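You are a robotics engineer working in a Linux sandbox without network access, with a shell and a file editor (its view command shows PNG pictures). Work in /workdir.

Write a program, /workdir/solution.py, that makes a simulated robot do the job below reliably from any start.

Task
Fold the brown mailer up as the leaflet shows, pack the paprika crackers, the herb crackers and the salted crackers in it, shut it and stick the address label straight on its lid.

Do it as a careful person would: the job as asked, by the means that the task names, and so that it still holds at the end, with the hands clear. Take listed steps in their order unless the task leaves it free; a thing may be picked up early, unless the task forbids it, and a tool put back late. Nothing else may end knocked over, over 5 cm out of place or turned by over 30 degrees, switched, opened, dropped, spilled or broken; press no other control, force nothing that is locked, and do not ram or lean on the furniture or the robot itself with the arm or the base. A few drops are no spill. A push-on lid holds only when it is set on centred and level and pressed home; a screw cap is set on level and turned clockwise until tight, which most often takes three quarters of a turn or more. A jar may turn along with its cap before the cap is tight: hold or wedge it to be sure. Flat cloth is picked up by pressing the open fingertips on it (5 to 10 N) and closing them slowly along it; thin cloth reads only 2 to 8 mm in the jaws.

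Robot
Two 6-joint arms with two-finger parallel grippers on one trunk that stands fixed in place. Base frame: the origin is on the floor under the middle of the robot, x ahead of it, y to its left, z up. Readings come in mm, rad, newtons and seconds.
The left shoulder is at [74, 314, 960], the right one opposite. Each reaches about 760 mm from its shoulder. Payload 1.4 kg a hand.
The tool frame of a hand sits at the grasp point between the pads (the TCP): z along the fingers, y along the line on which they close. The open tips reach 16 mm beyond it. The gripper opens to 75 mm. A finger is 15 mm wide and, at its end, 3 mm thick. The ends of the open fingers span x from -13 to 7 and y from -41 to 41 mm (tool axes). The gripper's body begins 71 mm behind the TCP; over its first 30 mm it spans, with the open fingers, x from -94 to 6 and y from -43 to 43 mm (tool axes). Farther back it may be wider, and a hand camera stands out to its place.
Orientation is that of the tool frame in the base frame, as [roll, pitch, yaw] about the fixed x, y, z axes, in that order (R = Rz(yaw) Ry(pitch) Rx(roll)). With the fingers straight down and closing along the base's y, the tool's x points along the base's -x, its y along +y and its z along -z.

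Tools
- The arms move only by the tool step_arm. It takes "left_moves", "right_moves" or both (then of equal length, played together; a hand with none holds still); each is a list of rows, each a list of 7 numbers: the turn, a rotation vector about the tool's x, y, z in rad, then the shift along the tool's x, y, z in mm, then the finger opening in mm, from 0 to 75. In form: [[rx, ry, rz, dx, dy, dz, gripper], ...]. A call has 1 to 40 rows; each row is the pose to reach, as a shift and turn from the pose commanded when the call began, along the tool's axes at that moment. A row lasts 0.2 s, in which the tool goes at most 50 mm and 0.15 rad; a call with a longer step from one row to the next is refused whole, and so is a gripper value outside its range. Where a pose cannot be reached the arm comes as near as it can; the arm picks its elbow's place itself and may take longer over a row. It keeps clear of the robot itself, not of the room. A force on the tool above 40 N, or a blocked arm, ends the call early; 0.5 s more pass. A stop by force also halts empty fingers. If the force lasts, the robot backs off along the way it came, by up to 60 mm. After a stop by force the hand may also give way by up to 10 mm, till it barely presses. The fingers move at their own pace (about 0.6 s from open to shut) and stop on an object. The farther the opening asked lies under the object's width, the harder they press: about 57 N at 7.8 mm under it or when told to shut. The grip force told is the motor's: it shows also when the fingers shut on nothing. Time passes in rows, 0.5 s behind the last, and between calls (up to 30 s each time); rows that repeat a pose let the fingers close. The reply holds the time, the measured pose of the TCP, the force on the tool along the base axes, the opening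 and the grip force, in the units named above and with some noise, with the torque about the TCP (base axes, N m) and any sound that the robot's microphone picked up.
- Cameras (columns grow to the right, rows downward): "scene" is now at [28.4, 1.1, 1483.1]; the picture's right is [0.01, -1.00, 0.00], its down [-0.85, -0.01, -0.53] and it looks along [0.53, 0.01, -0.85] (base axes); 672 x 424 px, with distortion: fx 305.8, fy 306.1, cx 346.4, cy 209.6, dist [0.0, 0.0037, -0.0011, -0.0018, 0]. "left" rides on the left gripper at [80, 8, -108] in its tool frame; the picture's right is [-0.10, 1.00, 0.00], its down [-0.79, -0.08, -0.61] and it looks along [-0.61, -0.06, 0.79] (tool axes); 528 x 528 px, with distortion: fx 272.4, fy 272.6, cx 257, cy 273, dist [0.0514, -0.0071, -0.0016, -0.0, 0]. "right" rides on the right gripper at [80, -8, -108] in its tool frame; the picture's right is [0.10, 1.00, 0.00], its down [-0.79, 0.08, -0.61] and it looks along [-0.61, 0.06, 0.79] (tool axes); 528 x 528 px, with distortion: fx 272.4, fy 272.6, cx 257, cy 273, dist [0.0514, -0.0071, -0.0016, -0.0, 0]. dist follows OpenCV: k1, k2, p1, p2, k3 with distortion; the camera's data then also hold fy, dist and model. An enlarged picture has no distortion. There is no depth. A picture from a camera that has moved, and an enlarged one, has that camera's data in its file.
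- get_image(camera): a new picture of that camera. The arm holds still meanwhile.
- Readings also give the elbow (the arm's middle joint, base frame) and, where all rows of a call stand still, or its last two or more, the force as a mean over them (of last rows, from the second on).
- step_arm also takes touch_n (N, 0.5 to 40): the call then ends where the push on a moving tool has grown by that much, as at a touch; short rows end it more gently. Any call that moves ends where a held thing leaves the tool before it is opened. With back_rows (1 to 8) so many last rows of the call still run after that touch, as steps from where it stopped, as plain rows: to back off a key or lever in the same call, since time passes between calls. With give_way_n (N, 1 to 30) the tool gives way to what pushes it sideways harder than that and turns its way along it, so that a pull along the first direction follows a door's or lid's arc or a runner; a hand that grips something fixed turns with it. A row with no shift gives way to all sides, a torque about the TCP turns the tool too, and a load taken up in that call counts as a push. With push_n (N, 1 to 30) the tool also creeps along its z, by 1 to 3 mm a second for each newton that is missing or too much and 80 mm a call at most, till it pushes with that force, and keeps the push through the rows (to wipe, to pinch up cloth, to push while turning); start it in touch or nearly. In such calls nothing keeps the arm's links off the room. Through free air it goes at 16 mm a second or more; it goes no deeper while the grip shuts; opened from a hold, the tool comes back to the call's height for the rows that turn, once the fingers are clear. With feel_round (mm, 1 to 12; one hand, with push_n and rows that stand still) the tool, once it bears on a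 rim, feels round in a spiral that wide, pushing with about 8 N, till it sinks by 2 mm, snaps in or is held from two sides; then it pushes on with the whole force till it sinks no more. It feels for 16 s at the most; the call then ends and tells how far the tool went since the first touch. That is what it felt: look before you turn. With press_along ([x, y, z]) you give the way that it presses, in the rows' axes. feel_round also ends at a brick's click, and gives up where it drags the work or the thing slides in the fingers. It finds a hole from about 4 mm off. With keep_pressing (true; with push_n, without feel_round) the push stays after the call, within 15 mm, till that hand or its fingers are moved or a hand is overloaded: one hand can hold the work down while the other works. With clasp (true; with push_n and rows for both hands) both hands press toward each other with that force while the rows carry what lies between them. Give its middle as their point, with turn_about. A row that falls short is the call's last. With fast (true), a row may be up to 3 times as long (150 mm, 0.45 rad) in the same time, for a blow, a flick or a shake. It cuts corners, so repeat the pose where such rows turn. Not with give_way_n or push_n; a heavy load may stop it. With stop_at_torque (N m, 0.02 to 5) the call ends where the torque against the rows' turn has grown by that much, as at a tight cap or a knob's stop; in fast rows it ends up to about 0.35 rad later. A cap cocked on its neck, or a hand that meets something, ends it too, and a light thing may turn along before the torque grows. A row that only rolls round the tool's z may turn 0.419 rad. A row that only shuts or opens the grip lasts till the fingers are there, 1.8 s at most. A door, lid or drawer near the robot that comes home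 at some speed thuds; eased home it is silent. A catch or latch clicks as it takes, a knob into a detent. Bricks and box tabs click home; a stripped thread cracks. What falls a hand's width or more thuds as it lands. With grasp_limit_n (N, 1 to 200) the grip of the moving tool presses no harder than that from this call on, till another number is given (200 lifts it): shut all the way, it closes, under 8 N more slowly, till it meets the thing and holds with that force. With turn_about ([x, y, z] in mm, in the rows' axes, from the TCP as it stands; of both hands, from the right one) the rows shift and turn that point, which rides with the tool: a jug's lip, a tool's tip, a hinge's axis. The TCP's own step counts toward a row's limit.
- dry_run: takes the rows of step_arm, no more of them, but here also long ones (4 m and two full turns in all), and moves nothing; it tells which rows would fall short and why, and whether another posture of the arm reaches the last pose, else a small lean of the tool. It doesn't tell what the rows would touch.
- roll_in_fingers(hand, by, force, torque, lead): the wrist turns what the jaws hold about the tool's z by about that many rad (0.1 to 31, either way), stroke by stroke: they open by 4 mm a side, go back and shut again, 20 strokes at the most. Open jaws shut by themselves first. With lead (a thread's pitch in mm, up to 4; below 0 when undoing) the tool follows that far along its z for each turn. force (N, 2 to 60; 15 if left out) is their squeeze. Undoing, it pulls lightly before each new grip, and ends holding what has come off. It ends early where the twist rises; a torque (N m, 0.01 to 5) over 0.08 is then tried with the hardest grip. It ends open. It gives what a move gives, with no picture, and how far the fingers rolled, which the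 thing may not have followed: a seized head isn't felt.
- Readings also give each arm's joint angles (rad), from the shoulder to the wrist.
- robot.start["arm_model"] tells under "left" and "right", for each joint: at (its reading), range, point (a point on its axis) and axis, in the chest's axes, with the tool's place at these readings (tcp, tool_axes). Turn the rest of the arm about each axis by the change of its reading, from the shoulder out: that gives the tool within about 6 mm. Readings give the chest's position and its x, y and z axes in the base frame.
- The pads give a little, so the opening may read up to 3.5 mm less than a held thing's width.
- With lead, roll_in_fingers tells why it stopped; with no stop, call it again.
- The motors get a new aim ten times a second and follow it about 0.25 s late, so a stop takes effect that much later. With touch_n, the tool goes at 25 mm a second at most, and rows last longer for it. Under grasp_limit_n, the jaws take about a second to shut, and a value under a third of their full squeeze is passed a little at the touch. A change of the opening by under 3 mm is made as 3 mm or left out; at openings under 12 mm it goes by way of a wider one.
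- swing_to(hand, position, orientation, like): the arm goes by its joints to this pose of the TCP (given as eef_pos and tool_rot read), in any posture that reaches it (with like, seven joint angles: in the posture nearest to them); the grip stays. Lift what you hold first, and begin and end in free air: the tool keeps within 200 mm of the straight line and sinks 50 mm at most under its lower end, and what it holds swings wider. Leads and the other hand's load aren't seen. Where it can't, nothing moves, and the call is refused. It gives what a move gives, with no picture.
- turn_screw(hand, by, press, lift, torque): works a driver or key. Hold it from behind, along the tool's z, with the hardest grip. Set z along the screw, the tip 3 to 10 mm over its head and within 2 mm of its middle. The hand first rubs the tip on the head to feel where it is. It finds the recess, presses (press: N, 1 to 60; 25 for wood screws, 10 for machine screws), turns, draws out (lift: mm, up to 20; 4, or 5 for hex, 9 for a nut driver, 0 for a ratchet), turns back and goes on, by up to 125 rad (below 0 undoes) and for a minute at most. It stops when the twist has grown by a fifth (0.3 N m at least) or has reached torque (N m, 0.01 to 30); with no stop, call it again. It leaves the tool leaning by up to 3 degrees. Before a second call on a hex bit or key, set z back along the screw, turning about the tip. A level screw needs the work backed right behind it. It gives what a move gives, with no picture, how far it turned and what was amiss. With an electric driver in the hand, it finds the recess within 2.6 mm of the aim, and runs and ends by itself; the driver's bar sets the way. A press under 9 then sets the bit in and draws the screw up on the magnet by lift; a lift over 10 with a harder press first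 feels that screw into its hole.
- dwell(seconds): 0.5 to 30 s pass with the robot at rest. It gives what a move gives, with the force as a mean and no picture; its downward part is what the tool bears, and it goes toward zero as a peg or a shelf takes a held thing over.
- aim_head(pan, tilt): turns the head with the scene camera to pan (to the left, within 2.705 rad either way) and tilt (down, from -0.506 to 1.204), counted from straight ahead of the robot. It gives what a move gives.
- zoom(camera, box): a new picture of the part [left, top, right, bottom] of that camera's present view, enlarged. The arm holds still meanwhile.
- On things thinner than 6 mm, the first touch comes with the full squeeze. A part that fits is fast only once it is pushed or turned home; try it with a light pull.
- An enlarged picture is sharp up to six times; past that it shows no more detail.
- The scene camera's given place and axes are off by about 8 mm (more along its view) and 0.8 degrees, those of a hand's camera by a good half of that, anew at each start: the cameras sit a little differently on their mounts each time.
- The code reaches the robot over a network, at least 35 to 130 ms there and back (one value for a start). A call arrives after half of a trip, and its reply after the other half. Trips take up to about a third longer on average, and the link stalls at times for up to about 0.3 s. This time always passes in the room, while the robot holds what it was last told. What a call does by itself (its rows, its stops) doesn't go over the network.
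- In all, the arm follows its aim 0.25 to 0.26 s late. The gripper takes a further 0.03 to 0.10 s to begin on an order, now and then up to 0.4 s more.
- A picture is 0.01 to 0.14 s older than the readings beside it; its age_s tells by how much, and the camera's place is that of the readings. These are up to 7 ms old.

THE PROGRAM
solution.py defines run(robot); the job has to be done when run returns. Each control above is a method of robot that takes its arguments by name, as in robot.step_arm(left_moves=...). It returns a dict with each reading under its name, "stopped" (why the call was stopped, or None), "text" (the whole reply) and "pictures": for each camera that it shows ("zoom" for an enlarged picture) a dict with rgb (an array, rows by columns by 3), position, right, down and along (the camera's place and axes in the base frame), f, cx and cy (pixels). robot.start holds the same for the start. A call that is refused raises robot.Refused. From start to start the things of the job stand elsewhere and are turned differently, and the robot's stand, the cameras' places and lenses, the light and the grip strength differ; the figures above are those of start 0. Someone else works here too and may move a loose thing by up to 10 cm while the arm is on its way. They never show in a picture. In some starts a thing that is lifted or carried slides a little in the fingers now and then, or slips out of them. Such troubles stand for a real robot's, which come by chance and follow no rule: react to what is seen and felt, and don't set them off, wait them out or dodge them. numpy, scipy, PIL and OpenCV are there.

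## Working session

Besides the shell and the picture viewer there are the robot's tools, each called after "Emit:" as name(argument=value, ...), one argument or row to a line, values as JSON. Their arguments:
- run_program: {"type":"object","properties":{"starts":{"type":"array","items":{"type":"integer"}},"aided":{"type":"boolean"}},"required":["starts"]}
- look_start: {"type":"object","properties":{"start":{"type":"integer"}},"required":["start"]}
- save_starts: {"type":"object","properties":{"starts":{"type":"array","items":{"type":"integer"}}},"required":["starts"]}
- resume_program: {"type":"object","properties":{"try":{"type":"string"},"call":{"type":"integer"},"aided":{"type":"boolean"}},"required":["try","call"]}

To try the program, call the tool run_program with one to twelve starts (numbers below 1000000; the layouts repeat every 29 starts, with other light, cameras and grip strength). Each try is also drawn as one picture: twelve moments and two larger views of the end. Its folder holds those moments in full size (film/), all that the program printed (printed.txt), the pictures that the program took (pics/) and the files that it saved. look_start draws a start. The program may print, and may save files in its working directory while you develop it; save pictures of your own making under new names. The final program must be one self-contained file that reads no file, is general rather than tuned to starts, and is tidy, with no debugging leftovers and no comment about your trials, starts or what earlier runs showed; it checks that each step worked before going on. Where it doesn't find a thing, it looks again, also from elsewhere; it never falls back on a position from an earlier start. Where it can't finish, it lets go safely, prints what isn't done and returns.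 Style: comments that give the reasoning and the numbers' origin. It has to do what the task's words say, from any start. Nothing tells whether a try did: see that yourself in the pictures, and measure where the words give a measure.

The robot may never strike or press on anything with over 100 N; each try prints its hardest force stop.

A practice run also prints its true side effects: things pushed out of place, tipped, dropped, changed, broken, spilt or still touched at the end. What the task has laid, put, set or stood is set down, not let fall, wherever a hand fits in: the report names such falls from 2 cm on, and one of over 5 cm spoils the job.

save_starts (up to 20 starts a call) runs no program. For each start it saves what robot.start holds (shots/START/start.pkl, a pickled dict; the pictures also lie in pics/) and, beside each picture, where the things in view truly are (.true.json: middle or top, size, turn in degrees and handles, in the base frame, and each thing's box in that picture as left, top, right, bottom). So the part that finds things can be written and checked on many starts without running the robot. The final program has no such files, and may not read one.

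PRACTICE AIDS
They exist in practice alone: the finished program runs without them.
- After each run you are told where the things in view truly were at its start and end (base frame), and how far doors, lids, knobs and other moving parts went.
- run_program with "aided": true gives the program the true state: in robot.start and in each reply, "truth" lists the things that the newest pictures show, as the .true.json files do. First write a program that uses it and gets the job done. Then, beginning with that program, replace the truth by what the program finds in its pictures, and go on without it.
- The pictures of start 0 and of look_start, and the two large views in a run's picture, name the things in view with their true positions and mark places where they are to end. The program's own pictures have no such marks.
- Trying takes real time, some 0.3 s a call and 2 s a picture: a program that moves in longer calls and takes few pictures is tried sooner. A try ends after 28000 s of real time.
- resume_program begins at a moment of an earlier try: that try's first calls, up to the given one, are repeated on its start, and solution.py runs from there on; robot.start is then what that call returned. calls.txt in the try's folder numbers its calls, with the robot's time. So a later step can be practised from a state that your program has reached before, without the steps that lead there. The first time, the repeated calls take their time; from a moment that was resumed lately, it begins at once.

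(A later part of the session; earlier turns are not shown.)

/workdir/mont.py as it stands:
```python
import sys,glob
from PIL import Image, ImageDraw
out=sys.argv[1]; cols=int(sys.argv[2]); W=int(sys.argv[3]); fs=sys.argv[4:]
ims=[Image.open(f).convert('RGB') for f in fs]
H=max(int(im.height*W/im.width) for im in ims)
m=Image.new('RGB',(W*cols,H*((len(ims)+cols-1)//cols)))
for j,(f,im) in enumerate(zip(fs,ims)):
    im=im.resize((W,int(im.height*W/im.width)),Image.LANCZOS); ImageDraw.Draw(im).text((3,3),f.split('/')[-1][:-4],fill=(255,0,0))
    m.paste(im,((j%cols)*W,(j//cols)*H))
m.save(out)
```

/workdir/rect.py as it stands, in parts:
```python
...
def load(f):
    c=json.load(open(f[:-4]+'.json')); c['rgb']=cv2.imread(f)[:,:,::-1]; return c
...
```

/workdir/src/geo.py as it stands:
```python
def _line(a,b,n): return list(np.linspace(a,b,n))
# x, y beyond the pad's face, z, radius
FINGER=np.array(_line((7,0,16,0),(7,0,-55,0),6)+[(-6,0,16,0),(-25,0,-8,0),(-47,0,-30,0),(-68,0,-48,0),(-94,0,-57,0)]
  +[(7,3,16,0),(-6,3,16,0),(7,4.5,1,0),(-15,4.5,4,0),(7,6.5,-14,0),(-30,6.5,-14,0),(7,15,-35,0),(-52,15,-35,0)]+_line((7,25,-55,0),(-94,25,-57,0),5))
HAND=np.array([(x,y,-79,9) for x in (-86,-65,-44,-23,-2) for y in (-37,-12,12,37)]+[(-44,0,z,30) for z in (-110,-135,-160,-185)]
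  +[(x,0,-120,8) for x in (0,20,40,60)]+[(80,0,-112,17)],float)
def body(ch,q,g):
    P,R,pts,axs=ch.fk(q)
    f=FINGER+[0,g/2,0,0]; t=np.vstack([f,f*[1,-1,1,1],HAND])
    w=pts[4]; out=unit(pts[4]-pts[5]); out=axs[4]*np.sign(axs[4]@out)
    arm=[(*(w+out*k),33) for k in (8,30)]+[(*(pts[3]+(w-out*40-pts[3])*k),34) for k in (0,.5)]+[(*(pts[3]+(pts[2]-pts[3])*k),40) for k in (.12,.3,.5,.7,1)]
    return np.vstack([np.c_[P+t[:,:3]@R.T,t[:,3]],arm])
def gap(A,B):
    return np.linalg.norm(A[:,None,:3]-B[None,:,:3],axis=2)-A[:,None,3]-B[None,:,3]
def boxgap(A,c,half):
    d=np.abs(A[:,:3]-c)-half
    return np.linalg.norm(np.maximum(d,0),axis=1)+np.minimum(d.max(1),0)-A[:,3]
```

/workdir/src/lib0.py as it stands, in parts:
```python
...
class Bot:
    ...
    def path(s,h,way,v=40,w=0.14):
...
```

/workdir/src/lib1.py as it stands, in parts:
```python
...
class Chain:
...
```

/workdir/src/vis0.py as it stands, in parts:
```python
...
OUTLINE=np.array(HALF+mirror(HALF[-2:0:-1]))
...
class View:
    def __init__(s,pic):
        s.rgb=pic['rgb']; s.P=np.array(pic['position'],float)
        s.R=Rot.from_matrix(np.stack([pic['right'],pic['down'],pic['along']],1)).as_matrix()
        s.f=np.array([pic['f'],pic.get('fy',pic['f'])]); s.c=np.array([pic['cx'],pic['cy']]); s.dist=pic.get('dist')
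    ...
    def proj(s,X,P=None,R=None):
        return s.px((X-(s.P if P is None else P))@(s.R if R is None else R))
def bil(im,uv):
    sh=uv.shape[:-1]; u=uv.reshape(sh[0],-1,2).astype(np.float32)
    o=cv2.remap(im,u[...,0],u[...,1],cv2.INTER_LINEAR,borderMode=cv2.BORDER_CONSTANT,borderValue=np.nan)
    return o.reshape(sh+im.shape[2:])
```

```bash
cd /workdir; cat > src/k.py <<'E'
import numpy as np
import cv2
from scipy.spatial.transform import Rotation
np.set_printoptions(precision=1,suppress=True,linewidth=170)
X,Y,Z=np.eye(3)
SIDE={'left':1,'right':-1}
def unit(v):
    v=np.asarray(v,float); return v/np.linalg.norm(v,axis=-1,keepdims=True)
def rodr(v):
    v=np.asarray(v,float); return Rotation.from_rotvec(v.reshape(-1,3)).as_matrix().reshape(v.shape[:-1]+(3,3))
def logr(R):
    return Rotation.from_matrix(R.reshape(-1,3,3)).as_rotvec().reshape(R.shape[:-1])
def rot(axis,deg): return rodr(unit(axis)*np.radians(deg)[...,None])
def mv(R,v): return (R@np.asarray(v,float)[...,None])[...,0]
def frame(z,y):
    z,y=np.broadcast_arrays(unit(z),y); x=unit(np.cross(y,z)); return np.stack([x,np.cross(z,x),z],-1)
DOWN=np.diag([-1.,1,-1]); AHEAD=np.array([[0,0,1.],[0,1,0],[-1,0,0]])
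UPPER,FORE,WRIST,HAND=264.,np.array([245.,0,60]),74.,np.array([44,0,166.3+16])
LOW=np.array([-2.5,-1.54,-1.535,-1.536,-1.536,-2.06]); HIGH=np.array([2.5,2.06,1.48,1.536,1.536,2.06])
def fk(s,q):
    """q: yaw, shoulder, elbow, wrist pitch, wrist yaw, roll; returns finger tip, R, joint points, joint axes"""
    q=np.asarray(q,float); R0=rodr(Z*q[...,:1]); p0=np.array([60,300.*s,960])+0*R0[...,0]; p1=p0+20*R0[...,0]
    R1=R0@rodr(Y*q[...,1:2]); p2=p1+UPPER*R1[...,2]
    R2=R1@rodr(Y*q[...,2:3]); p3=p2+R2@FORE
    R3=R2@rodr(Y*q[...,3:4]); p4=p3+WRIST*R3[...,0]
    R=R3@rodr(Z*q[...,4:5])@rodr(X*q[...,5:6])@AHEAD
    return p4+R@HAND,R,np.stack([p0,p1,p2,p3,p4,p4],-2),np.stack([R0[...,2],R0[...,1],R0[...,1],R0[...,1],R3[...,2],R[...,2]],-2)
def ik(s,P,R):
    W=P-R@HAND-[60,300.*s,960]; R=np.broadcast_to(R,W.shape+(3,)); yaw=np.arctan2(W[...,1],W[...,0])
    L=rodr(-Z*yaw[...,None])@R; z=L[...,2]
    pitch=(np.arctan2(-z[...,2],z[...,0])+1.8)%(2*np.pi)-1.8; wy=np.arcsin(np.clip(z[...,1],-1,1))
    T=rodr(-Z*wy[...,None])@rodr(-Y*pitch[...,None])@L; roll=np.arctan2(T[...,2,1],T[...,1,1])
    u=np.hypot(W[...,0],W[...,1])-20-WRIST*np.cos(pitch); v=W[...,2]+WRIST*np.sin(pitch)
    d=np.hypot(u,v); f=np.linalg.norm(FORE); c=(d*d-UPPER**2-f*f)/(2*UPPER*f); bend=np.arccos(np.clip(c,-1,1))
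    sh=np.arctan2(u,v)-np.arctan2(f*np.sin(bend),UPPER+f*np.cos(bend)); el=bend-np.arctan2(FORE[0],FORE[2])
    q=np.stack([yaw,sh,el,pitch-sh-el,wy,roll],-1)
    return q,np.minimum(np.minimum(q-LOW,HIGH-q).min(-1),np.minimum(bend-.3,(.98-c)*5))
def to_robot(s,q): return np.array([-s*q[0],q[1],0,q[2]+np.pi/2,q[3],np.pi/2+s*q[4],-s*q[5]])
def from_robot(s,a): return np.array([-s*a[0],a[1],a[3]-np.pi/2,a[4],s*(a[5]-np.pi/2),-s*a[6]])
def _line(a,b,n): return list(np.linspace(a,b,n))
# x, y beyond the pad's face, z from the tip, radius
FINGER=np.array(_line((7,0,16,0),(7,0,-55,0),6)+[(-6,0,16,0),(-25,0,-8,0),(-47,0,-30,0),(-68,0,-48,0),(-94,0,-57,0)]
  +[(7,3,16,0),(-6,3,16,0),(7,4.5,1,0),(-15,4.5,4,0),(7,6.5,-14,0),(-30,6.5,-14,0),(7,15,-35,0),(-52,15,-35,0)]+_line((7,25,-55,0),(-94,25,-57,0),5))-[0,0,16,0]
PALM=np.array([(x,y,-79,9) for x in (-86,-65,-44,-23,-2) for y in (-37,-12,12,37)]+[(-44,0,z,30) for z in (-110,-135,-160,-185)]
  +[(x,0,-120,8) for x in (0,20,40,60)]+[(80,0,-112,14)],float)-[0,0,16,0]
def body(s,q,g):
    P,R,pts,axs=fk(s,q)
    f=FINGER+[0,g/2,0,0]; t=np.vstack([f,f*[1,-1,1,1],PALM]); w=pts[...,4,:]; up=axs[...,4,:]; j=pts[...,3,:]; e=pts[...,2,:]
    arm=np.stack([w+up*k for k in (47,70)]+[j+(w-j)*k for k in (0,.5)]+[j+(e-j)*k for k in (.12,.3,.5,.7,1)],-2)
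    C=np.concatenate([P[...,None,:]+t[:,:3]@np.swapaxes(R,-1,-2),arm],-2)
    return C,np.r_[t[:,3],33,33,34,34,[40]*5]
def boxgap(C,r,c,half):
    d=np.abs(C-c)-half
    return np.linalg.norm(np.maximum(d,0),axis=-1)+np.minimum(d.max(-1),0)-r
E
cat > /tmp/a.py <<'E'
exec(open('src/lib0.py').read()); exec(open('src/lib1.py').read()); exec(open('src/geo.py').read())
import sys; sys.path.insert(0,'src'); import k
st=pickle.load(open(f'shots/5/start.pkl','rb')); rng=np.random.default_rng(0)
for h in ('left','right'):
    s=k.SIDE[h]; ch=Chain(st['arm_model'][h],np.array([0,0,960.]))
    for i in range(3):
        q=rng.uniform(-1,1,6)*[1,.5,.8,1,1.3,2]+[0,.5,0,0,0,0]
        P,R,pts,axs=k.fk(s,q); qa=k.to_robot(s,q)[ch.idx]; P2,R2,_,_=ch.fk(qa)
        C,r=k.body(s,q,10); B=body(ch,qa,10)
        print(P-(P2+16*R2[:,2]),np.abs(R-R2).max().round(4),np.abs(k.ik(s,P,R)[0]-q).max().round(6),np.abs(C-B[:,:3]).max(1)[-10:])
E
python3 /tmp/a.py
```

```text
[0. 0. 0.] 0.0001 0.0 [0.  0.5 0.5 0.  0.2 0.  0.  0.  0.  0. ]
[-0.1  0.   0. ] 0.0001 0.0 [0.1 0.5 0.5 0.  0.3 0.  0.  0.  0.  0. ]
[-0.1  0.  -0.1] 0.0001 0.0 [0.1 0.5 0.5 0.  0.2 0.  0.  0.  0.  0. ]
[ 0.  0. -0.] 0.0001 0.0 [0.  0.4 0.4 0.  0.2 0.  0.  0.  0.  0. ]
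[0. 0. 0.] 0.0001 0.0 [0.  0.4 0.4 0.  0.2 0.  0.  0.  0.  0. ]
[-0. -0. -0.] 0.0001 0.0 [0.  0.5 0.5 0.  0.3 0.  0.  0.  0.  0. ]
```

```bash
cd /workdir; cat > s1.py <<'E'
import sys; sys.path.insert(0,'src')
from k import *
def earpose(e,th,be,psi,var,s=1,h=24,a=18):
    # e=-1 front, +1 back ; s side
    th,be=np.broadcast_arrays(np.radians(th),np.radians(be)); o=0*th
    r=np.stack([e*np.cos(th),o,np.sin(th)],-1); n=np.stack([-e*np.sin(th),o,np.cos(th)],-1)
    E=np.cos(be)[...,None]*Y*s+np.sin(be)[...,None]*n
    p=np.radians(psi); z=-(np.cos(p)*E+np.sin(p)*r); x=var*(np.cos(p)*r-np.sin(p)*E)
    return np.array([e*56.5,s*94.8,1.4])+h*r+a*E, np.stack([x,np.cross(z,x),z],-1)
TH=np.arange(0,171,10.); BE=np.arange(-40,41,5.)
if __name__=='__main__':
  for e in (-1,1):
    for var in (1,-1):
      print('wall',e,'camera', 'out' if var>0 else 'in')
      for psi in (-10,0,15,30,45,60):
        out=[]
        for cx,cy in ((300,-120),(400,-120),(300,0),(400,0),(300,120),(400,120)):
            P,R=earpose(e,TH[:,None],BE[None,:],psi,var); P=P+[cx,cy,740]
            q,sl=ik(1,P,R); C,r=body(1,q,3)
            low=(C[...,2]-r-743-np.where(C[...,1]>cy+240,22,0)); low[...,[5,6,11,12,21,22,27,28,32,33]]+=0
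            nt=np.linalg.norm(C-P[...,None,:],axis=-1)>35
            low=np.where(nt,low,99).min(-1)
            bd=boxgap(C,r,[0,0,500],[162,400,360]).min(-1)
            ok=(sl>0.08)&(low>5)&(bd>5)
            b=np.where(ok,np.abs(BE)[None,:],99).min(1)
            out.append(''.join('-' if x>90 else str(int(np.ceil(x/10))) for x in b))
        print('%4d'%psi,*out)
E
python3 s1.py
```

```text
wall -1 camera out
 -10 -4---------------- 34---------------- -4---------------- 34---------------- -4---------------- 44----------------
   0 ------------------ 344--------------- ------------------ 344--------------- ------------------ 344---------------
  15 ----4------------- 33344------------- ----4------------- 33344------------- ----4------------- 33344-------------
  30 ----434----------- 4333334----------- ----434----------- 4333334----------- ----434--------3-- 3333334------3----
  45 -----33333-------- --33333333-------- -----33333-------- --33333333-------- -----33333--3333-- --33333333333333--
  60 -----3332222------ --32112221111----- -----42100000011-- --4310000000001--- -----321000000122- ---210000000001---
wall -1 camera in
 -10 ------------------ ---------------433 ------------------ ---------------433 ------------------ ---------------433
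   0 ----4------------- ---3----------4333 ------------------ --------------4333 ------------------ --------------4333
  15 -----43--------323 -323333-----333323 ---------------323 ------------333323 ---------------333 ------------333333
  30 ------434---222223 -43222234-43222223 ------43----222223 ---2222---43222223 ------------222233 ----------43222234
  45 -------2000000112- --431000000000113- -------2000000112- --432000000000123- --------000000112- -----000000000234-
  60 --------000000003- ---410000000002--- --------000000003- ---410000000002--- --------000000013- -----2000000002---
wall 1 camera out
 -10 -----------------4 -----------------4 -----------------4 -----------------4 -----------------4 ------------------
   0 ----------------44 ----------------44 ----------------44 ----------------44 ----------------44 ----------------44
  15 --------------4433 --------------4433 --------------4433 --------------4433 --------------4433 --------------4433
  30 ------------433333 ------------433333 ------------433333 ------------433333 -----3------433333 ------------433333
  45 ---------333333333 ----------33333333 ---------333333334 ---------333333333 ---333333333333333 ----3333--33333333
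  60 ------111111111234 -------11111111123 ----1000000000124- ------000000001124 ----2000000000113- -----3100000001123
wall 1 camera in
 -10 3334-------------- 3334-------------- 3334-------------- 3334-------------- 3334-------------- 3334--------------
   0 33334----------3-- 33334------------- 33334------------- 33334------------- 33334------------- 33334-------------
  15 4323333-----333323 -323333------3332- 4323333----------- -323333----------- 4333333----------- -433333-----------
  30 -32222234-43222234 ---322234-43222223 -32222234---22223- ---322234---22222- -43222234--------- ---432234---------
  45 --411000000000124- -----310000000112- --421000000000134- ----4200000000112- ---321000000001--- ----431000000011--
  60 ----300000000013-- -------1000000003- ----200000000013-- ------20000000013- ----3100000001---- -----42000000001--
```

```bash
cd /workdir; cat src/e3.py src/e4.py | cut -c1-220; cat > s2.py <<'E'
from s1 import *
TH=np.arange(0,91,10.)
for var in (1,-1):
  print('camera', 'out' if var>0 else 'in')
  for psi in (-30,-15,0,15,30):
    out=[]
    for ed,cy in ((235,-120),(340,-120),(235,0),(340,0),(235,120),(340,120)):
        P,R=earpose(-1,TH[:,None],BE[None,:],psi,var,h=30,a=20); P=P+[ed+60,cy,740]
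        q,sl=ik(1,P,R); C,r=body(1,q,3)
        low=np.minimum(boxgap(C,r,[ed+400,0,700],[400,900,43]),boxgap(C,r,[ed+420,cy+540,700],[400,300,65]))
        nt=np.linalg.norm(C-P[...,None,:],axis=-1)>35
        low=np.where(nt,low,99).min(-1)
        bd=boxgap(C,r,[0,0,500],[162,400,360]).min(-1)
        ok=(sl>0.08)&(low>5)&(bd>5)
        b=np.where(ok,np.abs(BE)[None,:],99).min(1)
        out.append(''.join('-' if x>90 else str(int(np.ceil(x/10))) for x in b))
    print('%4d'%psi,*out)
E
python3 s2.py
```

```text
def run(robot):
    b=bot5(robot)
    RL=rot([1,0,0],-12)@rot([0,1,0],-18)@DOWN
    H=np.array([10,72,3.])
    b.swing('left',H+[0,0,90],RL)
    b.go(left=[(H+[0,0,12],RL,0)])
    b.go(left=[(H,RL,0),(H,RL,0,[0,0,-10]),(H,RL,0,[-3,0,-20])],v=6)
    first=True
    for tilt,g,f in ((12,20,9),):
        R=rot([1,0,0],15)@rot([0,1,0],-tilt)@rot([0,0,1],90)@DOWN
        y=R[:,1]*np.sign(R[0,1])      # from the lower finger to the upper one
        o=y*g/2+[0,0,3*np.sin(np.radians(tilt))]
        Y=-65
        if first: b.swing('right',np.array([-125,Y,50])+o,R); first=False
        b.go(right=[(np.array([-122,Y,60])+o,R,g),(np.array([-122,Y,10])+o,R,g)])
        b.go(right=[(np.array([-122,Y,0])+o,R,g),(np.array([-122,Y,0])+o,R,g,[0,0,-3]),(np.array([-114,Y,0])+o,R,g,[0,0,-3]),(np.array([-112,Y,0])+o,R,g,[f,0,-3])],v=4)
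        b.look('push%d'%tilt,cam='right')
        for a in (4,8,14,25,45):
            c,s=np.cos(np.radians(a)),np.sin(np.radians(a))
            b.go(right=[(np.array([-56.5-55.5*c,Y,57.5*s])+o,R,g,[f*c,0,0])],v=2+a/10)
            b.look('up%d'%a,cam='right')
def run(robot):
    b=bot5(robot); rng=np.random.default_rng(0); rec=[]
    RL=rot([0,1,0],-20)@rot([1,0,0],-30)@rot([0,0,1],-45)@DOWN
    RR=rot([0,1,0],-5)@rot([1,0,0],10)@DOWN
    b.swing('left',[10,130,90],RL); b.swing('right',[-20,-100,90],RR)
    b.go(left=[([10,130,15],RL,0)],right=[([-20,-100,15],RR,0)])
    b.go(left=[([10,130,3],RL,0,[0,0,-8])],right=[([-20,-100,3],RR,0,[0,0,-8])],v=6)
    for k in range(20):
        f=rng.uniform(4,22); F=np.array([rng.uniform(-.3,.3)*f,rng.uniform(-.3,.3)*f,-f])
        r=b.go(left=[([10,130,3],RL,0,F)]*3,right=[([-20,-100,3],RR,0,F*[1,-1,1])]*3)
        rec.append({h:(b.qc[h],b.q(h),r[h+'_ft_force'],r[h+'_moment'],F) for h in ('left','right')})
camera out
 -30 ---------- ---------- ---------- ---------- ---------- ----------
 -15 ---------- 4--------- ---------- 4--------- ---------- 4---------
   0 ---------- 344------- ---------- 344------- ---------- 344-------
  15 ---44----- 34444----- ---44----- 34444----- ---44----- 34444---33
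  30 ----444--- -334444--- ----444--- -334444--- ----444--- -334443333
camera in
 -30 ---------- ---------- ---------- ---------- ---------- ----------
 -15 ---------- ---------- ---------- ---------- ---------- ----------
   0 ----4----- ---------- ---------- ---------- ---------- ----------
  15 ------44-- -32334---1 ---------- --------11 ---------- --------22
  30 ------4201 -432110001 ------42-1 ---2110001 ---------2 ------1111
```

```bash
cd /workdir; cat > s2.py <<'E'
from s1 import *
BE=np.arange(-40,81,5.)
def feas(e,TH,psi,var,c,ed,yaw=0,h=30,a=20,lift=0):
    P,R=earpose(e,TH[:,None],BE[None,:],psi,var,h=h,a=a); Rz=rot(Z,yaw); P=P@Rz.T+[*c,740+lift]; R=Rz@R
    q,sl=ik(1,P,R); C,r=body(1,q,3)
    low=np.minimum(boxgap(C,r,[ed+400,0,700],[400,900,43]),boxgap(C,r,[ed+420,c[1]+540,700],[400,300,65]))
    nt=np.linalg.norm(C-P[...,None,:],axis=-1)>35
    low=np.where(nt,low,99).min(-1)
    bd=boxgap(C,r,[0,0,500],[162,400,360]).min(-1)
    ok=(sl>0.08)&(low>5)&(bd>5)
    b=np.where(ok,np.abs(BE)[None,:],99).min(1)
    return ''.join('-' if x>90 else str(int(np.ceil(x/10))) for x in b)
if __name__=='__main__':
  TH=np.arange(-30,31,10.)
  for var in (1,-1):
    print('camera', 'out' if var>0 else 'in')
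    for psi in (-45,-30,-15,0,15,30,45):
      print('%4d'%psi,*[feas(-1,TH,psi,var,(ed+60,cy),ed) for ed in (235,290,340) for cy in(-120,120)])
  TH=np.arange(0,171,10.)
  for var in (1,-1):
    print('camera', 'out' if var>0 else 'in')
    for psi in (20,30,40,50):
      print('%4d'%psi,*[feas(-1,TH,psi,var,(cx,cy),200,h=24,a=18) for cx in (400,470) for cy in(-120,0,120)])
E
python3 s2.py
```

```text
camera out
 -45 336---- 336---- 336---- 336---- 336---- 336----
 -30 -7457-- -7457-- 33457-- 33457-- 3345--- 33457--
 -15 --76568 --76568 3334568 3344568 333456- 333456-
   0 ---7655 ---7655 ---3445 ---3445 3333445 3333445
  15 ----764 ----764 ----744 ----744 -433444 3333444
  30 -----85 -----85 -----84 -----84 ----334 ----334
  45 ------- ------- ------- ------- -----32 -----20
camera in
 -45 ------- ------- ------- ------- ------- -------
 -30 ------- ------- ------- ------- ------- -------
 -15 ------- ------- ------- ------- ------- -------
   0 ------- ------- -----33 ------- ------- 222----
  15 ------- ------- -----53 ------- ----323 12-----
  30 ------- ------- ------6 ------- ----432 -------
  45 ------- ------- ------- ------- -----53 -------
camera out
  20 3444456----------- 3444456----------- 3444456----------- 344445------------ 344445------------ 344445------------
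  30 43444455---------- 43444455---------- 33444455---------- 3344445----------- 33444455---------- 3344445-----------
  40 -33333445--------- -43333445--------- -33333445----3---- 433333445--------- 433333445--------- 43333344----------
  50 --33222211-------- --332222101------- --33222210122223-- 4333222211-------- 54332222101------- 533322221012222---
camera in
  20 -332334----4433223 -----------4433223 -----------4433233 -322334----4433223 -----------4433223 -----------4433234
  30 -43222234-43222223 ---2222---43222223 ----------43222234 -3222223--4322222- --22222---4322223- ----------4322234-
  40 -64211110001111124 --4321110001111124 --------000111124- -421111100011113-- --32111100011123-- -----11100011234--
  50 --63100000000002-- ---3100000000012-- -----10000000023-- --2100000000014--- --3200000000013--- ---100000000123---
```

```bash
cd /workdir; cat > src/b.py <<'E'
import pickle
from PIL import Image
LOG=open('log.txt','w')
def log(*a): print(*a,file=LOG,flush=True)
PLAY=np.radians([0.16,0.7,0.43,0.24,0.33,0.27]); KP=np.array([80,80,80,10,10,10.])
def at(P=None,R=None,g=None,F=(0,0,0),M=(0,0,0)): return (P,R,g,np.r_[F,M].astype(float))
class Arm:
    def __init__(a,name,off): a.name=name; a.s=SIDE[name]; a.off=np.array(off); a.g=75
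    def sync(a,q): a.qc=q.copy(); a.qd=q.copy(); a.sg=np.zeros(6); a.W=np.zeros(6)
class Bot:
    """waypoints are at(tip, R, grip, force, moment) in the mailer frame (origin on the table)"""
    def __init__(b,robot,off,M):
        b.r=robot; b.last=robot.start; b.M=M; b.n=0; b.rec=[]; b.edge=285; b.truth=[]
        b.arm={h:Arm(h,off[h]) for h in off}
        for h,a in b.arm.items(): a.sync(b.q(h)); a.g=b.last[h+'_grip_width']
    def q(b,h):
        R=Rotation.from_euler('xyz',b.last[h+'_tool_rot']).as_matrix(); return ik(SIDE[h],b.last[h+'_eef_pos']+16*R[:,2],R)[0]
    def true(b,h,q):
        P,R,_,_=fk(SIDE[h],q+b.arm[h].off); C,Rm=b.M; return Rm.T@(P-C),Rm.T@R
    def pose(b,h): return b.true(h,b.q(h))
    def aim(b,h): return b.true(h,b.arm[h].qd)
    def solve(b,h,P,R):
        C,Rm=b.M; q,sl=ik(SIDE[h],C+Rm@P,Rm@R)
        if sl<0.01: raise RuntimeError(f'unreachable {h} {P} {np.degrees(q)}')
        return q-b.arm[h].off
    def path(b,h,way,v,w):
        a=b.arm[h]; P,R=b.aim(h); out=[]; g,q,sg,W,qc=a.g,a.qd,a.sg,a.W,a.qc
        for P1,R1,g1,W1 in way:
            P1=P if P1 is None else np.asarray(P1,float); R1=R if R1 is None else R1; g=g if g1 is None else g1
            rv=logr(R.T@R1); n=max(1,int(np.ceil(max(np.linalg.norm(P1-P)/v,np.linalg.norm(rv)/w,np.linalg.norm((W1-W)[:3])/5))))
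            for k in range(1,n+1):
                q1=b.solve(h,P+(P1-P)*k/n,R@rodr(rv*k/n)); sg=np.clip(sg+(q1-q)/np.radians(0.08),-1,1); q=q1; Wk=W+(W1-W)*k/n
                p,r,pts,axs=fk(a.s,q); tau=np.cross(axs,p-pts)@(b.M[1]@Wk[:3])/1000+axs@(b.M[1]@Wk[3:])
                c=q+PLAY*sg+tau/KP; out+=[(x,g,q,sg,Wk) for x in b.split(a,qc,c)]; qc=c
            P,R,W=P1,R1,W1
        return out
    def split(b,a,q0,q1):
        for m in range(1,80):
            qs=np.linspace(q0,q1,m+1); P,R,_,_=fk(a.s,qs); P=P-16*R[...,2]
            if np.linalg.norm(np.diff(P,axis=0),axis=1).max()<48 and np.linalg.norm(logr(np.swapaxes(R[:-1],1,2)@R[1:]),axis=1).max()<.145 and np.abs(q1-q0).max()/m<.25: return list(qs[1:])
    def swing(b,tag='',**to):
        ps={}
        for h,(P,R,g,_) in to.items():
            a=b.arm[h]; q=b.solve(h,np.asarray(P,float),R); sg=np.sign(q-a.qd)
            ps[h]=[(x,a.g if g is None else g,x-PLAY*sg,sg,np.zeros(6)) for x in b.split(a,a.qc,q+PLAY*sg)]
        return b.play(ps,tag)
    def resync(b,h):
        a=b.arm[h]; P,R,_,_=fk(a.s,a.qd)
        b.last=b.r.swing_to(hand=h,position=(P-16*R[:,2]).tolist(),orientation=Rotation.from_matrix(R).as_euler('xyz').tolist(),like=to_robot(a.s,a.qd).tolist()); b.n+=1; a.sync(a.qd); b.save()
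    def go(b,left=None,right=None,v=35,w=0.11,tag='',**kw):
        return b.play({h:b.path(h,wy,v,w) for h,wy in (('left',left),('right',right)) if wy},tag,**kw)
    def check(b,ps,n):
        B={h:body(a.s,np.array([p[2] for p in ps[h]] if h in ps else [a.qd]*n)+a.off,a.g) for h,a in b.arm.items()}; o=[]
        (C1,r1),(C2,r2)=B.values(); d=(np.linalg.norm(C1[:,:,None]-C2[:,None],axis=-1)-r1[:,None]-r2).min((1,2))
        if d.min()<12: o.append('ARMS %.0f@%d/%d'%(d.min(),d.argmin(),n))
        for h in ps:
            C,r=B[h]; d=boxgap(C,r,[0,0,500],[162,400,360]).min(1)
            if d.min()<5: o.append('BODY %.0f@%d/%d'%(d.min(),d.argmin(),n))
            far=np.linalg.norm(C-C[:,:1],axis=-1)>45; d=np.where(far,boxgap(C,r,[b.edge+400,0,700],[400,900,43]),99).min(1)
            if d.min()<2: o.append('TABLE %.0f@%d/%d'%(d.min(),d.argmin(),n))
        return o
    def play(b,ps,tag='',**kw):
        n=max(len(p) for p in ps.values())
        for h in ps: ps[h]+=[ps[h][-1]]*(n-len(ps[h]))
        warn=b.check(ps,n)
        for i in range(0,n,40):
            args={}
            for h,p in ps.items():
                a=b.arm[h]; P,R,_,_=fk(a.s,np.array([a.qc]+[x[0] for x in p[i:i+40]])); P=P-16*R[...,2]
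                args[h+'_moves']=np.c_[logr(R[0].T@R[1:]),(P[1:]-P[0])@R[0],[x[1] for x in p[i:i+40]]].tolist()
            b.last=b.r.step_arm(**args,**kw); b.n+=1
            for h,p in ps.items(): a=b.arm[h]; a.qc,a.g,a.qd,a.sg,a.W=p[i:i+40][-1]
            short=[h for h in ps if any(k.startswith(h+' hand out of reach') for k in b.last)]
            if b.last['stopped'] or short:
                for h in (b.arm if b.last['stopped'] else short): b.arm[h].sync(b.q(h))
                break
        b.save()
        extra=[l[:150] for l in b.last['text'].split('\n') if l and not l.startswith(('left_','right_','time','chest','head','stops so','left joints','right joints','truth'))]
        for h in ps:
            P,R=b.pose(h); q,r=b.true(h,ps[h][-1][2])
            if tag or extra or warn: log(b.n,f"{tag} t={b.last['time']:.0f} {h[0]} err",P-q,np.degrees(logr(R@r.T)),'F',np.round(b.M[1].T@b.last[h+'_ft_force']).astype(int),'M',np.round(100*b.M[1].T@b.last[h+'_moment']).astype(int),'g',b.last[h+'_grip_width'],*extra,*warn)
        b.note(b.last,tag)
        return b.last
    def note(b,r,show=True):
        b.truth=r.get('truth') or b.truth; o=[]; b.ang=getattr(b,'ang',{})
        for t in r.get('truth',[]):
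            if 'now' in t: k=''.join(w[0] for w in t['name'].split()[2:]); b.ang[k]=t['now']; o.append(k+'=%.0f'%t['now'])
            elif t['name']=='brown mailer': o.append(' box '+str(np.round(b.M[1].T@(np.array(t['centre'])-b.M[0])).astype(int))+' yaw %.0f tilt %.0f'%(t['yaw']+90,t['tilt']))
        if show and o: log('      ',*sorted(x for x in o if not x.endswith(('=0','=-0'))))
    def save(b):
        b.rec.append((b.n,pickle.dumps(dict(arm={h:a.__dict__ for h,a in b.arm.items()},M=b.M,ang=getattr(b,'ang',{})))))
        pickle.dump(b.rec,open('rec.pkl','wb'))
    def resume(b,run,n):
        b.rec=[r for r in pickle.load(open(f'/workdir/runs/{run}/rec.pkl','rb')) if r[0]<=n]; d=pickle.loads(b.rec[-1][1])
        for h in b.arm: b.arm[h].__dict__.update(d['arm'][h])
        b.M=d['M']; b.ang=d['ang']; b.n=n; b.note(b.r.start)
    def place(b,x,y,yaw): b.M=(np.array([x,y,740.]),rot(Z,yaw))
    def rebase(b):
        t=[t for t in b.truth if t['name']=='brown mailer']
        if t: b.place(*t[0]['centre'][:2],t[0]['yaw']+90); log(b.n,'rebase',b.M[0],t[0]['yaw']+90)
        b.save()
    def look(b,tag='',cam='scene',c=(30,0,40),half=200):
        if cam=='scene':
            u=b.scene.proj(b.M[0]+b.M[1]@np.array(c,float)); k=half*0.36
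            r=b.r.zoom(camera='scene',box=[float(x) for x in (u[0]-k,u[1]-k*.63,u[0]+k,u[1]+k*.63)])
        else: r=b.r.get_image(camera=cam)
        b.n+=1; Image.fromarray(list(r['pictures'].values())[0]['rgb']).save(f'v{b.n:03d}_{tag}.png'); b.note(r,False); b.save()
def bot5(robot):
    o={'left':[0.04,0.8,-0.9,2.54,2.48,-0.27],'right':[-0.68,-1.21,1.89,-2.36,-2.12,-1.33]}
    b=Bot(robot,{h:np.radians(o[h])*[-s,1,1,1,s,-s] for h,s in SIDE.items()},(np.array([450,-120,740.]),rot(Z,0)))
    b.scene=View(pickle.load(open('/workdir/shots/5/start.pkl','rb'))['pictures']['scene'])
    return b
def wallax(e,th):
    t=np.radians(th); return np.array([e*56.5,0,1.4]),np.array([e*np.cos(t),0,np.sin(t)]),np.array([-e*np.sin(t),0,np.cos(t)])
def earpose(e,th,be,psi,var,s=1,h=24,a=18,back=0,side=0):
    o,r,n=wallax(e,th); be,p=np.radians([be,psi]); E=np.cos(be)*Y*s+np.sin(be)*n; m=-np.sin(be)*Y*s+np.cos(be)*n
    z=-(np.cos(p)*E+np.sin(p)*r); x=var*(np.cos(p)*r-np.sin(p)*E)
    return o+s*94.8*Y+h*r+a*E-back*z+side*m, np.stack([x,np.cross(z,x),z],-1)
def wallpose(e,th,y,lean,h=28,back=0,side=0,var=1):
    o,r,n=wallax(e,th); p=np.radians(lean); z=-(np.cos(p)*r+np.sin(p)*Y)
    return o+y*Y+h*r-back*z+side*n, frame(z,var*n)
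E
sed -i 's/R=Rot.from_matrix/R=Rotation.from_matrix/' src/vis0.py
cat > mk.sh <<'E'
cat src/k.py src/vis0.py src/b.py src/st.py src/$1.py > solution.py
python3 fake.py $2 2>&1 | tail -4 | cut -c1-200; grep -E 'ARMS|BODY|TABLE' /tmp/fk/log.txt | sed 's/err.* g / /' 
E
touch src/st.py
cat > fake.py <<'E'
import sys,os,pickle,numpy as np,runpy
os.makedirs('/tmp/fk',exist_ok=True); os.chdir('/tmp/fk')
g=runpy.run_path('/workdir/solution.py'); G=g['run'].__globals__
class Fake:
    Refused=Exception
    def __init__(s): s.start=pickle.load(open('/workdir/shots/%s/start.pkl'%(sys.argv[1] if len(sys.argv)>1 else 5),'rb'))
    def __getattr__(s,k): return lambda **kw: dict(s.start,text='',stopped=None,truth=[],pictures=dict(s.start['pictures'],zoom=s.start['pictures']['scene']))
B=G['Bot']; q0=B.q
B.q=lambda s,h: s.arm[h].qd if hasattr(s.arm[h],'qd') else q0(s,h)
B.look=lambda s,*a,**k: None
g['run'](Fake()); print('plan ok')
E
cat src/e2.py | cut -c1-200 | head -20; python3 mont.py pics/a.png 4 420 shots/{2,7,8,10,11,13,14,9}/pics/*scene.png
```

```text
def run(robot):
    b=Bot(robot)
    m=[t for t in robot.start['truth'] if t['name']=='brown mailer'][0]
    C=np.array(m['centre'])
    rng=np.random.default_rng(int(abs(C[0]+C[1])))
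    ch={h:Chain(robot.start['arm_model'][h],np.array(robot.start['chest position'])) for h in ('left','right')}
    park={'left':np.array([250,520,980.]),'right':np.array([250,-520,980.])}
    b.go(left=[(park['left'],DOWN,75)],right=[(park['right'],DOWN,75)])
    log=[]
    r=robot.zoom(camera='scene',box=[150,60,540,330]); log.append(('scene',r))
    for h,sg in (('left',1),('right',-1)):
        n=0
        while n<16:
            P=C+[rng.uniform(-110,80),sg*rng.uniform(-60,130),rng.uniform(60,200)]
            R=rot([0,0,1],-sg*rng.uniform(-30,90))@rot([0,1,0],rng.uniform(-45,25))@rot([1,0,0],rng.uniform(-25,25))@DOWN
            cam=P+R@[80,0,-108]; al=R@[-0.61,0,0.79]
            # the picture's upper half must show the blank
            d=R@unit([-0.25,0,0.97]); hit=cam+d*(743-cam[2])/d[2]
            if np.linalg.norm(hit-C-[30,0,0])>90: continue
            q=np.array(b.last[h+'_joint angles'])[ch[h].idx]; ok=True
```

View /workdir/pics/a.png

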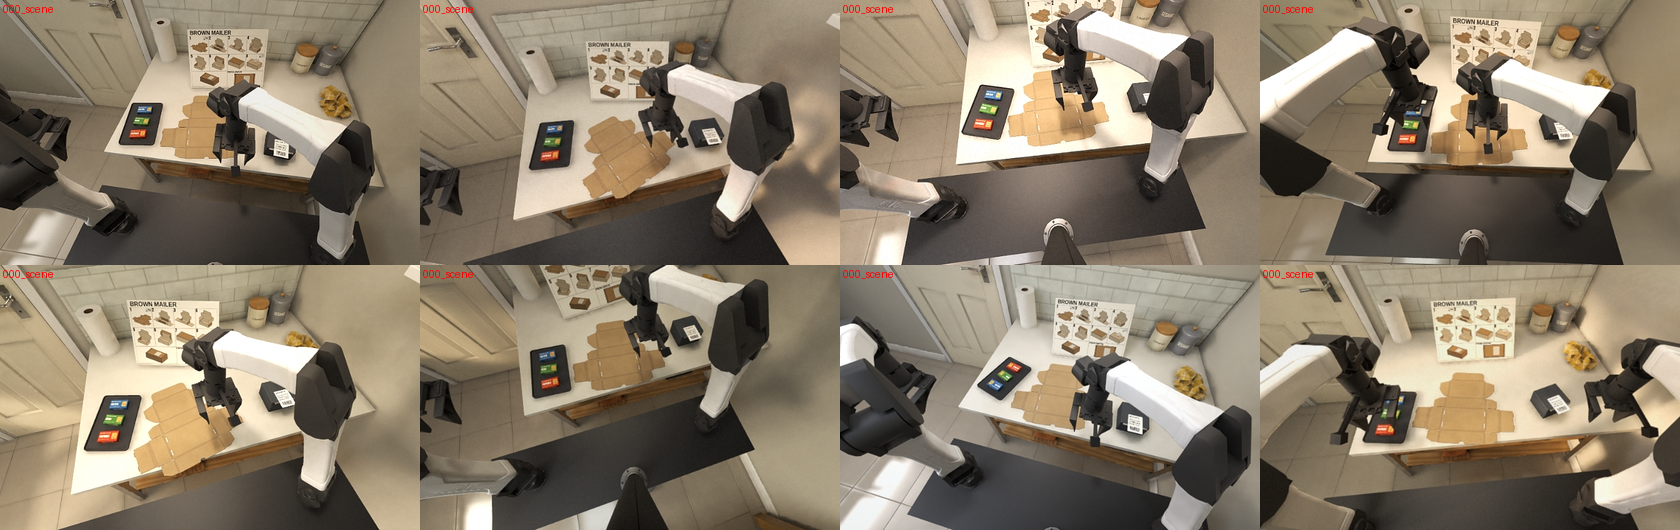

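```bash
cd /workdir; cat > src/st.py <<'E'
UP=np.array([0,0,1.])
def pick_ear(b,e=-1,th=0,be=35,psi=-15,var=1,g=44,lift=8,h=32):
    P,R=earpose(e,th,be,psi,var,h=h,a=20); m=R[:,1]*np.sign(R[2,1])
    low=earpose(e,0,0,psi,var,h=h,a=26)[0]-[0,0,22]+m*g/2
    b.swing(left=at(low+[0,45,90],R,g))
    b.go(left=[at(low+[0,45,0]),at(low)],v=15,tag='under')
    b.go(left=[at(P+UP*lift-m*0,R,g)]+[at(P+UP*lift,R,x) for x in (30,20,10,0,0,0)],v=10,tag='shut')
E
cat > src/e8.py <<'E'
def run(robot):
    b=bot5(robot); b.n=21; b.resync('left'); b.resync('right')
    b.swing(left=at([0,380,200],DOWN),right=at([0,-300,220],DOWN)); b.look('a')
    b.place(359,-118,-1); b.rebase()
    pick_ear(b); b.look('b')
    b.place(430,-118,0)
    ep=lambda th,be,z: at(earpose(-1,th,be,-15,1,h=32,a=20)[0]+UP*z,earpose(-1,th,be,-15,1)[1])
    b.go(left=[ep(0,35,20),ep(25,35,45)],v=20,tag='moved'); b.look('c')
    wp=lambda th,z,g,**k: at(wallpose(-1,th,-35,-25,var=-1,**k)[0]+UP*z,wallpose(-1,th,-35,-25,var=-1)[1],g)
    b.swing(right=wp(25,85,40,back=60))
    b.go(right=[wp(25,45,40,back=60),wp(25,45,40)],v=20,tag='fork'); b.look('d')
    b.go(right=[wp(25,45,0)]*5,tag='shut')
    b.go(left=[at(g=40)]*4+[at(earpose(-1,25,35,-15,1,h=32,a=20,back=60)[0]+UP*45)],tag='off')
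    b.go(right=[wp(50,10,0),wp(60,0,0),wp(75,0,0),wp(90,0,0)],v=15,tag='up'); b.look('e')
E
bash mk.sh e8
```

```text
  File "/workdir/solution.py", line 109, in solve
    if sl<0.01: raise RuntimeError(f'unreachable {h} {P} {np.degrees(q)}')
                ^^^^^^^^^^^^^^^^^^^^^^^^^^^^^^^^^^^^^^^^^^^^^^^^^^^^^^^^^^
RuntimeError: unreachable right [   0. -300.  220.] [-15.5  45.5 -48.2  92.7   0.  -15.5]
```

```bash
cd /workdir; sed -i 's/left=at(\[0,380,200\],DOWN),right=at(\[0,-300,220\],DOWN)/left=at([-60,450,170],DOWN),right=at([-100,-330,200],rot(Y,-20)@DOWN)/' src/e8.py; bash mk.sh e8
```

```text
  File "/workdir/solution.py", line 109, in solve
    if sl<0.01: raise RuntimeError(f'unreachable {h} {P} {np.degrees(q)}')
                ^^^^^^^^^^^^^^^^^^^^^^^^^^^^^^^^^^^^^^^^^^^^^^^^^^^^^^^^^^
RuntimeError: unreachable right [-131.2  -60.4  121.2] [ 49.5   8.9  98.8 -83.6 -20.5 -70. ]
26 under t=0 l  75.0 TABLE -18@7/9
27 shut t=0 l  75.0 TABLE -10@0/9
```

```bash
cd /workdir; cat > /tmp/a.py <<'E'
import sys; sys.path.insert(0,'src')
from k import *
import pickle,json,glob
exec(open('src/vis0.py').read())
from PIL import Image
ims=[]
for s in range(15):
    st=pickle.load(open(f'shots/{s}/start.pkl','rb')); v=View(st['pictures']['scene'])
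    t=json.load(open(glob.glob(f'shots/{s}/pics/*scene.true.json')[0])); t=t if isinstance(t,list) else t.get('things',t)
    m=[x for x in t if x['name']=='brown mailer'][0]
    xs=np.arange(900,100,-2.5); ys=np.arange(560,-560,-2.5)
    G=np.stack(np.broadcast_arrays(xs[:,None],ys[None,:],741.),-1)
    im=np.nan_to_num(bil(v.rgb.astype(np.float32),v.proj(G))).astype(np.uint8).copy()
    px=lambda x,y:(int((560-y)/2.5),int((900-x)/2.5))
    for x in (162,250,300,350,700,800): cv2.line(im,px(x,560),px(x,-560),(0,0,255) if x in(162,300,800) else (0,160,0),1)
    O=OUTLINE@rot(Z,m['yaw']+90)[:2,:2].T+m['centre'][:2]
    cv2.polylines(im,[np.array([px(*p) for p in O])],True,(255,0,0),1); cv2.putText(im,str(s),(5,20),0,.7,(255,0,255),2)
    ims.append(im)
ims.append(ims[0]*0)
Image.fromarray(np.vstack([np.hstack(ims[i:i+4]) for i in range(0,16,4)])).save('pics/a.png')
E
python3 /tmp/a.py
```

```text
(no output)
```

View /workdir/pics/a.png

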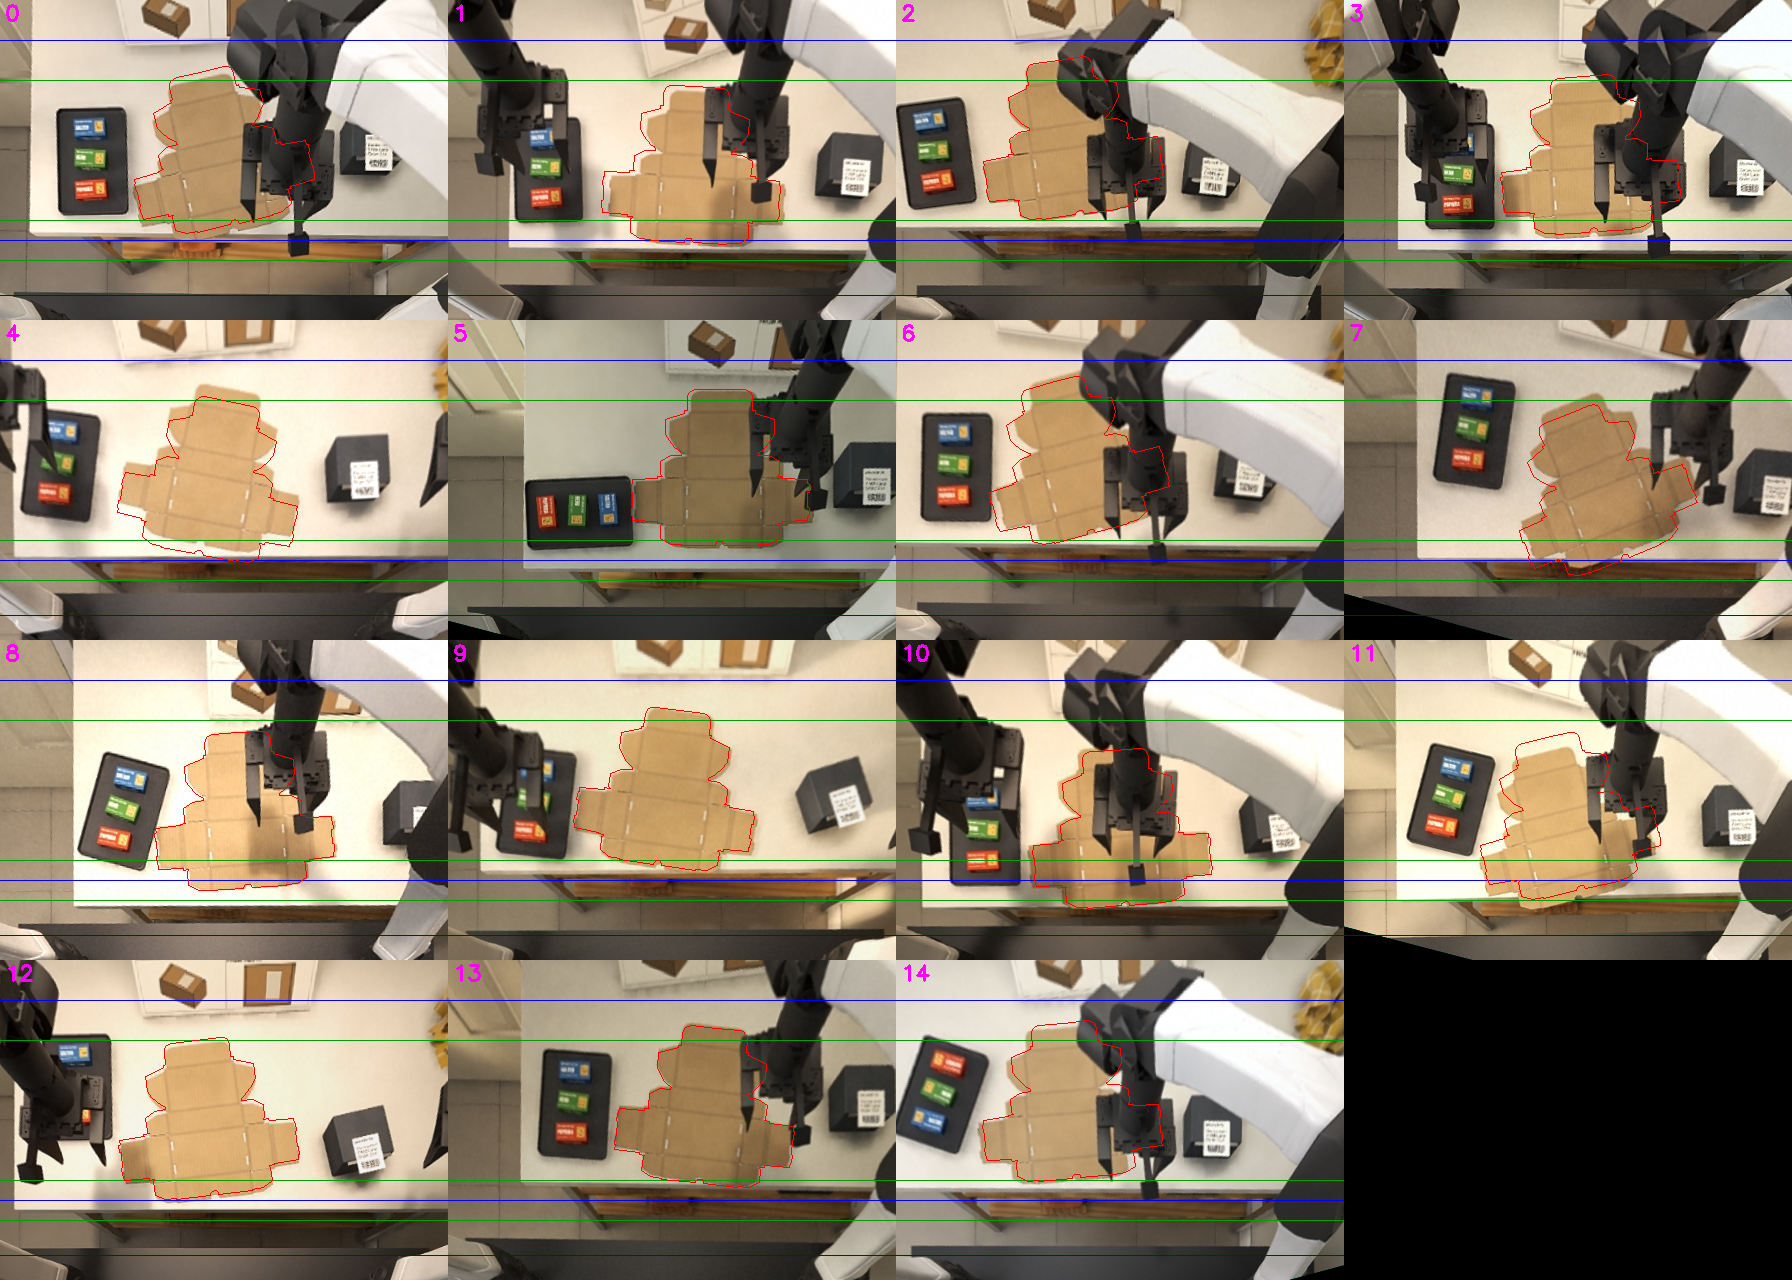

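```bash
cd /workdir; cat > s3.py <<'E'
import sys; sys.path.insert(0,'src')
from k import *
import itertools
def fork(yaw,el,roll,var):
    return rot(Z,yaw)@rot(X,el)@rot(Y,roll)@frame(-Y,var*Z)
print(fork(0,0,0,1)[:,0], fork(0,30,0,1)[:,2],fork(20,0,0,1)[:,2],fork(0,0,20,1)[:,0])
for ed in (232,255,280,340):
  for ey in (0,230):
    best=[]
    G=np.array(list(itertools.product(range(-40,41,5),range(15,61,5),range(-60,41,10),(1,-1),(12,20,28,36))),float)
    R=rot(Z,G[:,0])@rot(X,G[:,1])@rot(Y,G[:,2])@frame(np.tile(-Y,(len(G),1)),G[:,3:4]*Z)
    g=36; m=R[...,1]*np.sign(R[:,2,1:2]); tip=np.c_[ed-G[:,4],0*G[:,0]+ey,0*G[:,0]+728]
    q,sl=ik(1,tip+m*g/2,R); C,r=body(1,q,g)
    low=boxgap(C,r,[ed+400,0,700],[400,900,43]).min(-1); bd=boxgap(C,r,[0,0,500],[162,400,360]).min(-1)
    ok=(sl>.08)&(low>5)&(bd>5); cost=np.where(ok,np.abs(G[:,1]-25)+np.abs(G[:,2])+.3*np.abs(G[:,0]),1e9)
    print(ed,ey,ok.sum(),*[G[i].astype(int) for i in np.argsort(cost)[:5] if ok[i]])
E
python3 s3.py
```

```text
[1. 0. 0.] [ 0.  -0.9 -0.5] [ 0.3 -0.9  0. ] [ 0.9  0.  -0.3]
232 0 126 [-35  45 -10  -1  28] [-40  45 -10  -1  28] [-40  45 -10  -1  36] [-30  40 -20  -1  28] [-35  50 -10  -1  28]
232 230 125 [-35  45 -10  -1  28] [-40  45 -10  -1  28] [-40  45 -10  -1  36] [-30  40 -20  -1  28] [-35  50 -10  -1  28]
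255 0 441 [-25  45 -10  -1  28] [-25  35 -20  -1  36] [-25  45 -10  -1  36] [-30  45 -10  -1  36] [-30  45 -10  -1  28]
255 230 449 [-25  45 -10  -1  28] [-25  35 -20  -1  36] [-25  45 -10  -1  36] [-30  45 -10  -1  36] [-30  45 -10  -1  28]
280 0 777 [ 0 35 10  1 12] [-10  25  20   1  20] [-10  25  20   1  28] [ 0 40 10  1 12] [ 0 30 20  1 12]
280 230 912 [-10  35 -20  -1  28] [-10  35 -20  -1  36] [-10  45 -10  -1  28] [-30  40 -10   1  28] [-30  40 -10   1  36]
340 0 2819 [10 30  0  1 20] [10 30  0  1 28] [15 30  0  1 12] [ 0 25 10  1 20] [ 0 25 10  1 36]
340 230 2840 [40 25  0 -1 28] [ 0 40  0 -1 36] [  0  30 -10  -1  36] [  5  30 -10  -1  36] [ 5 40  0 -1 36]
```

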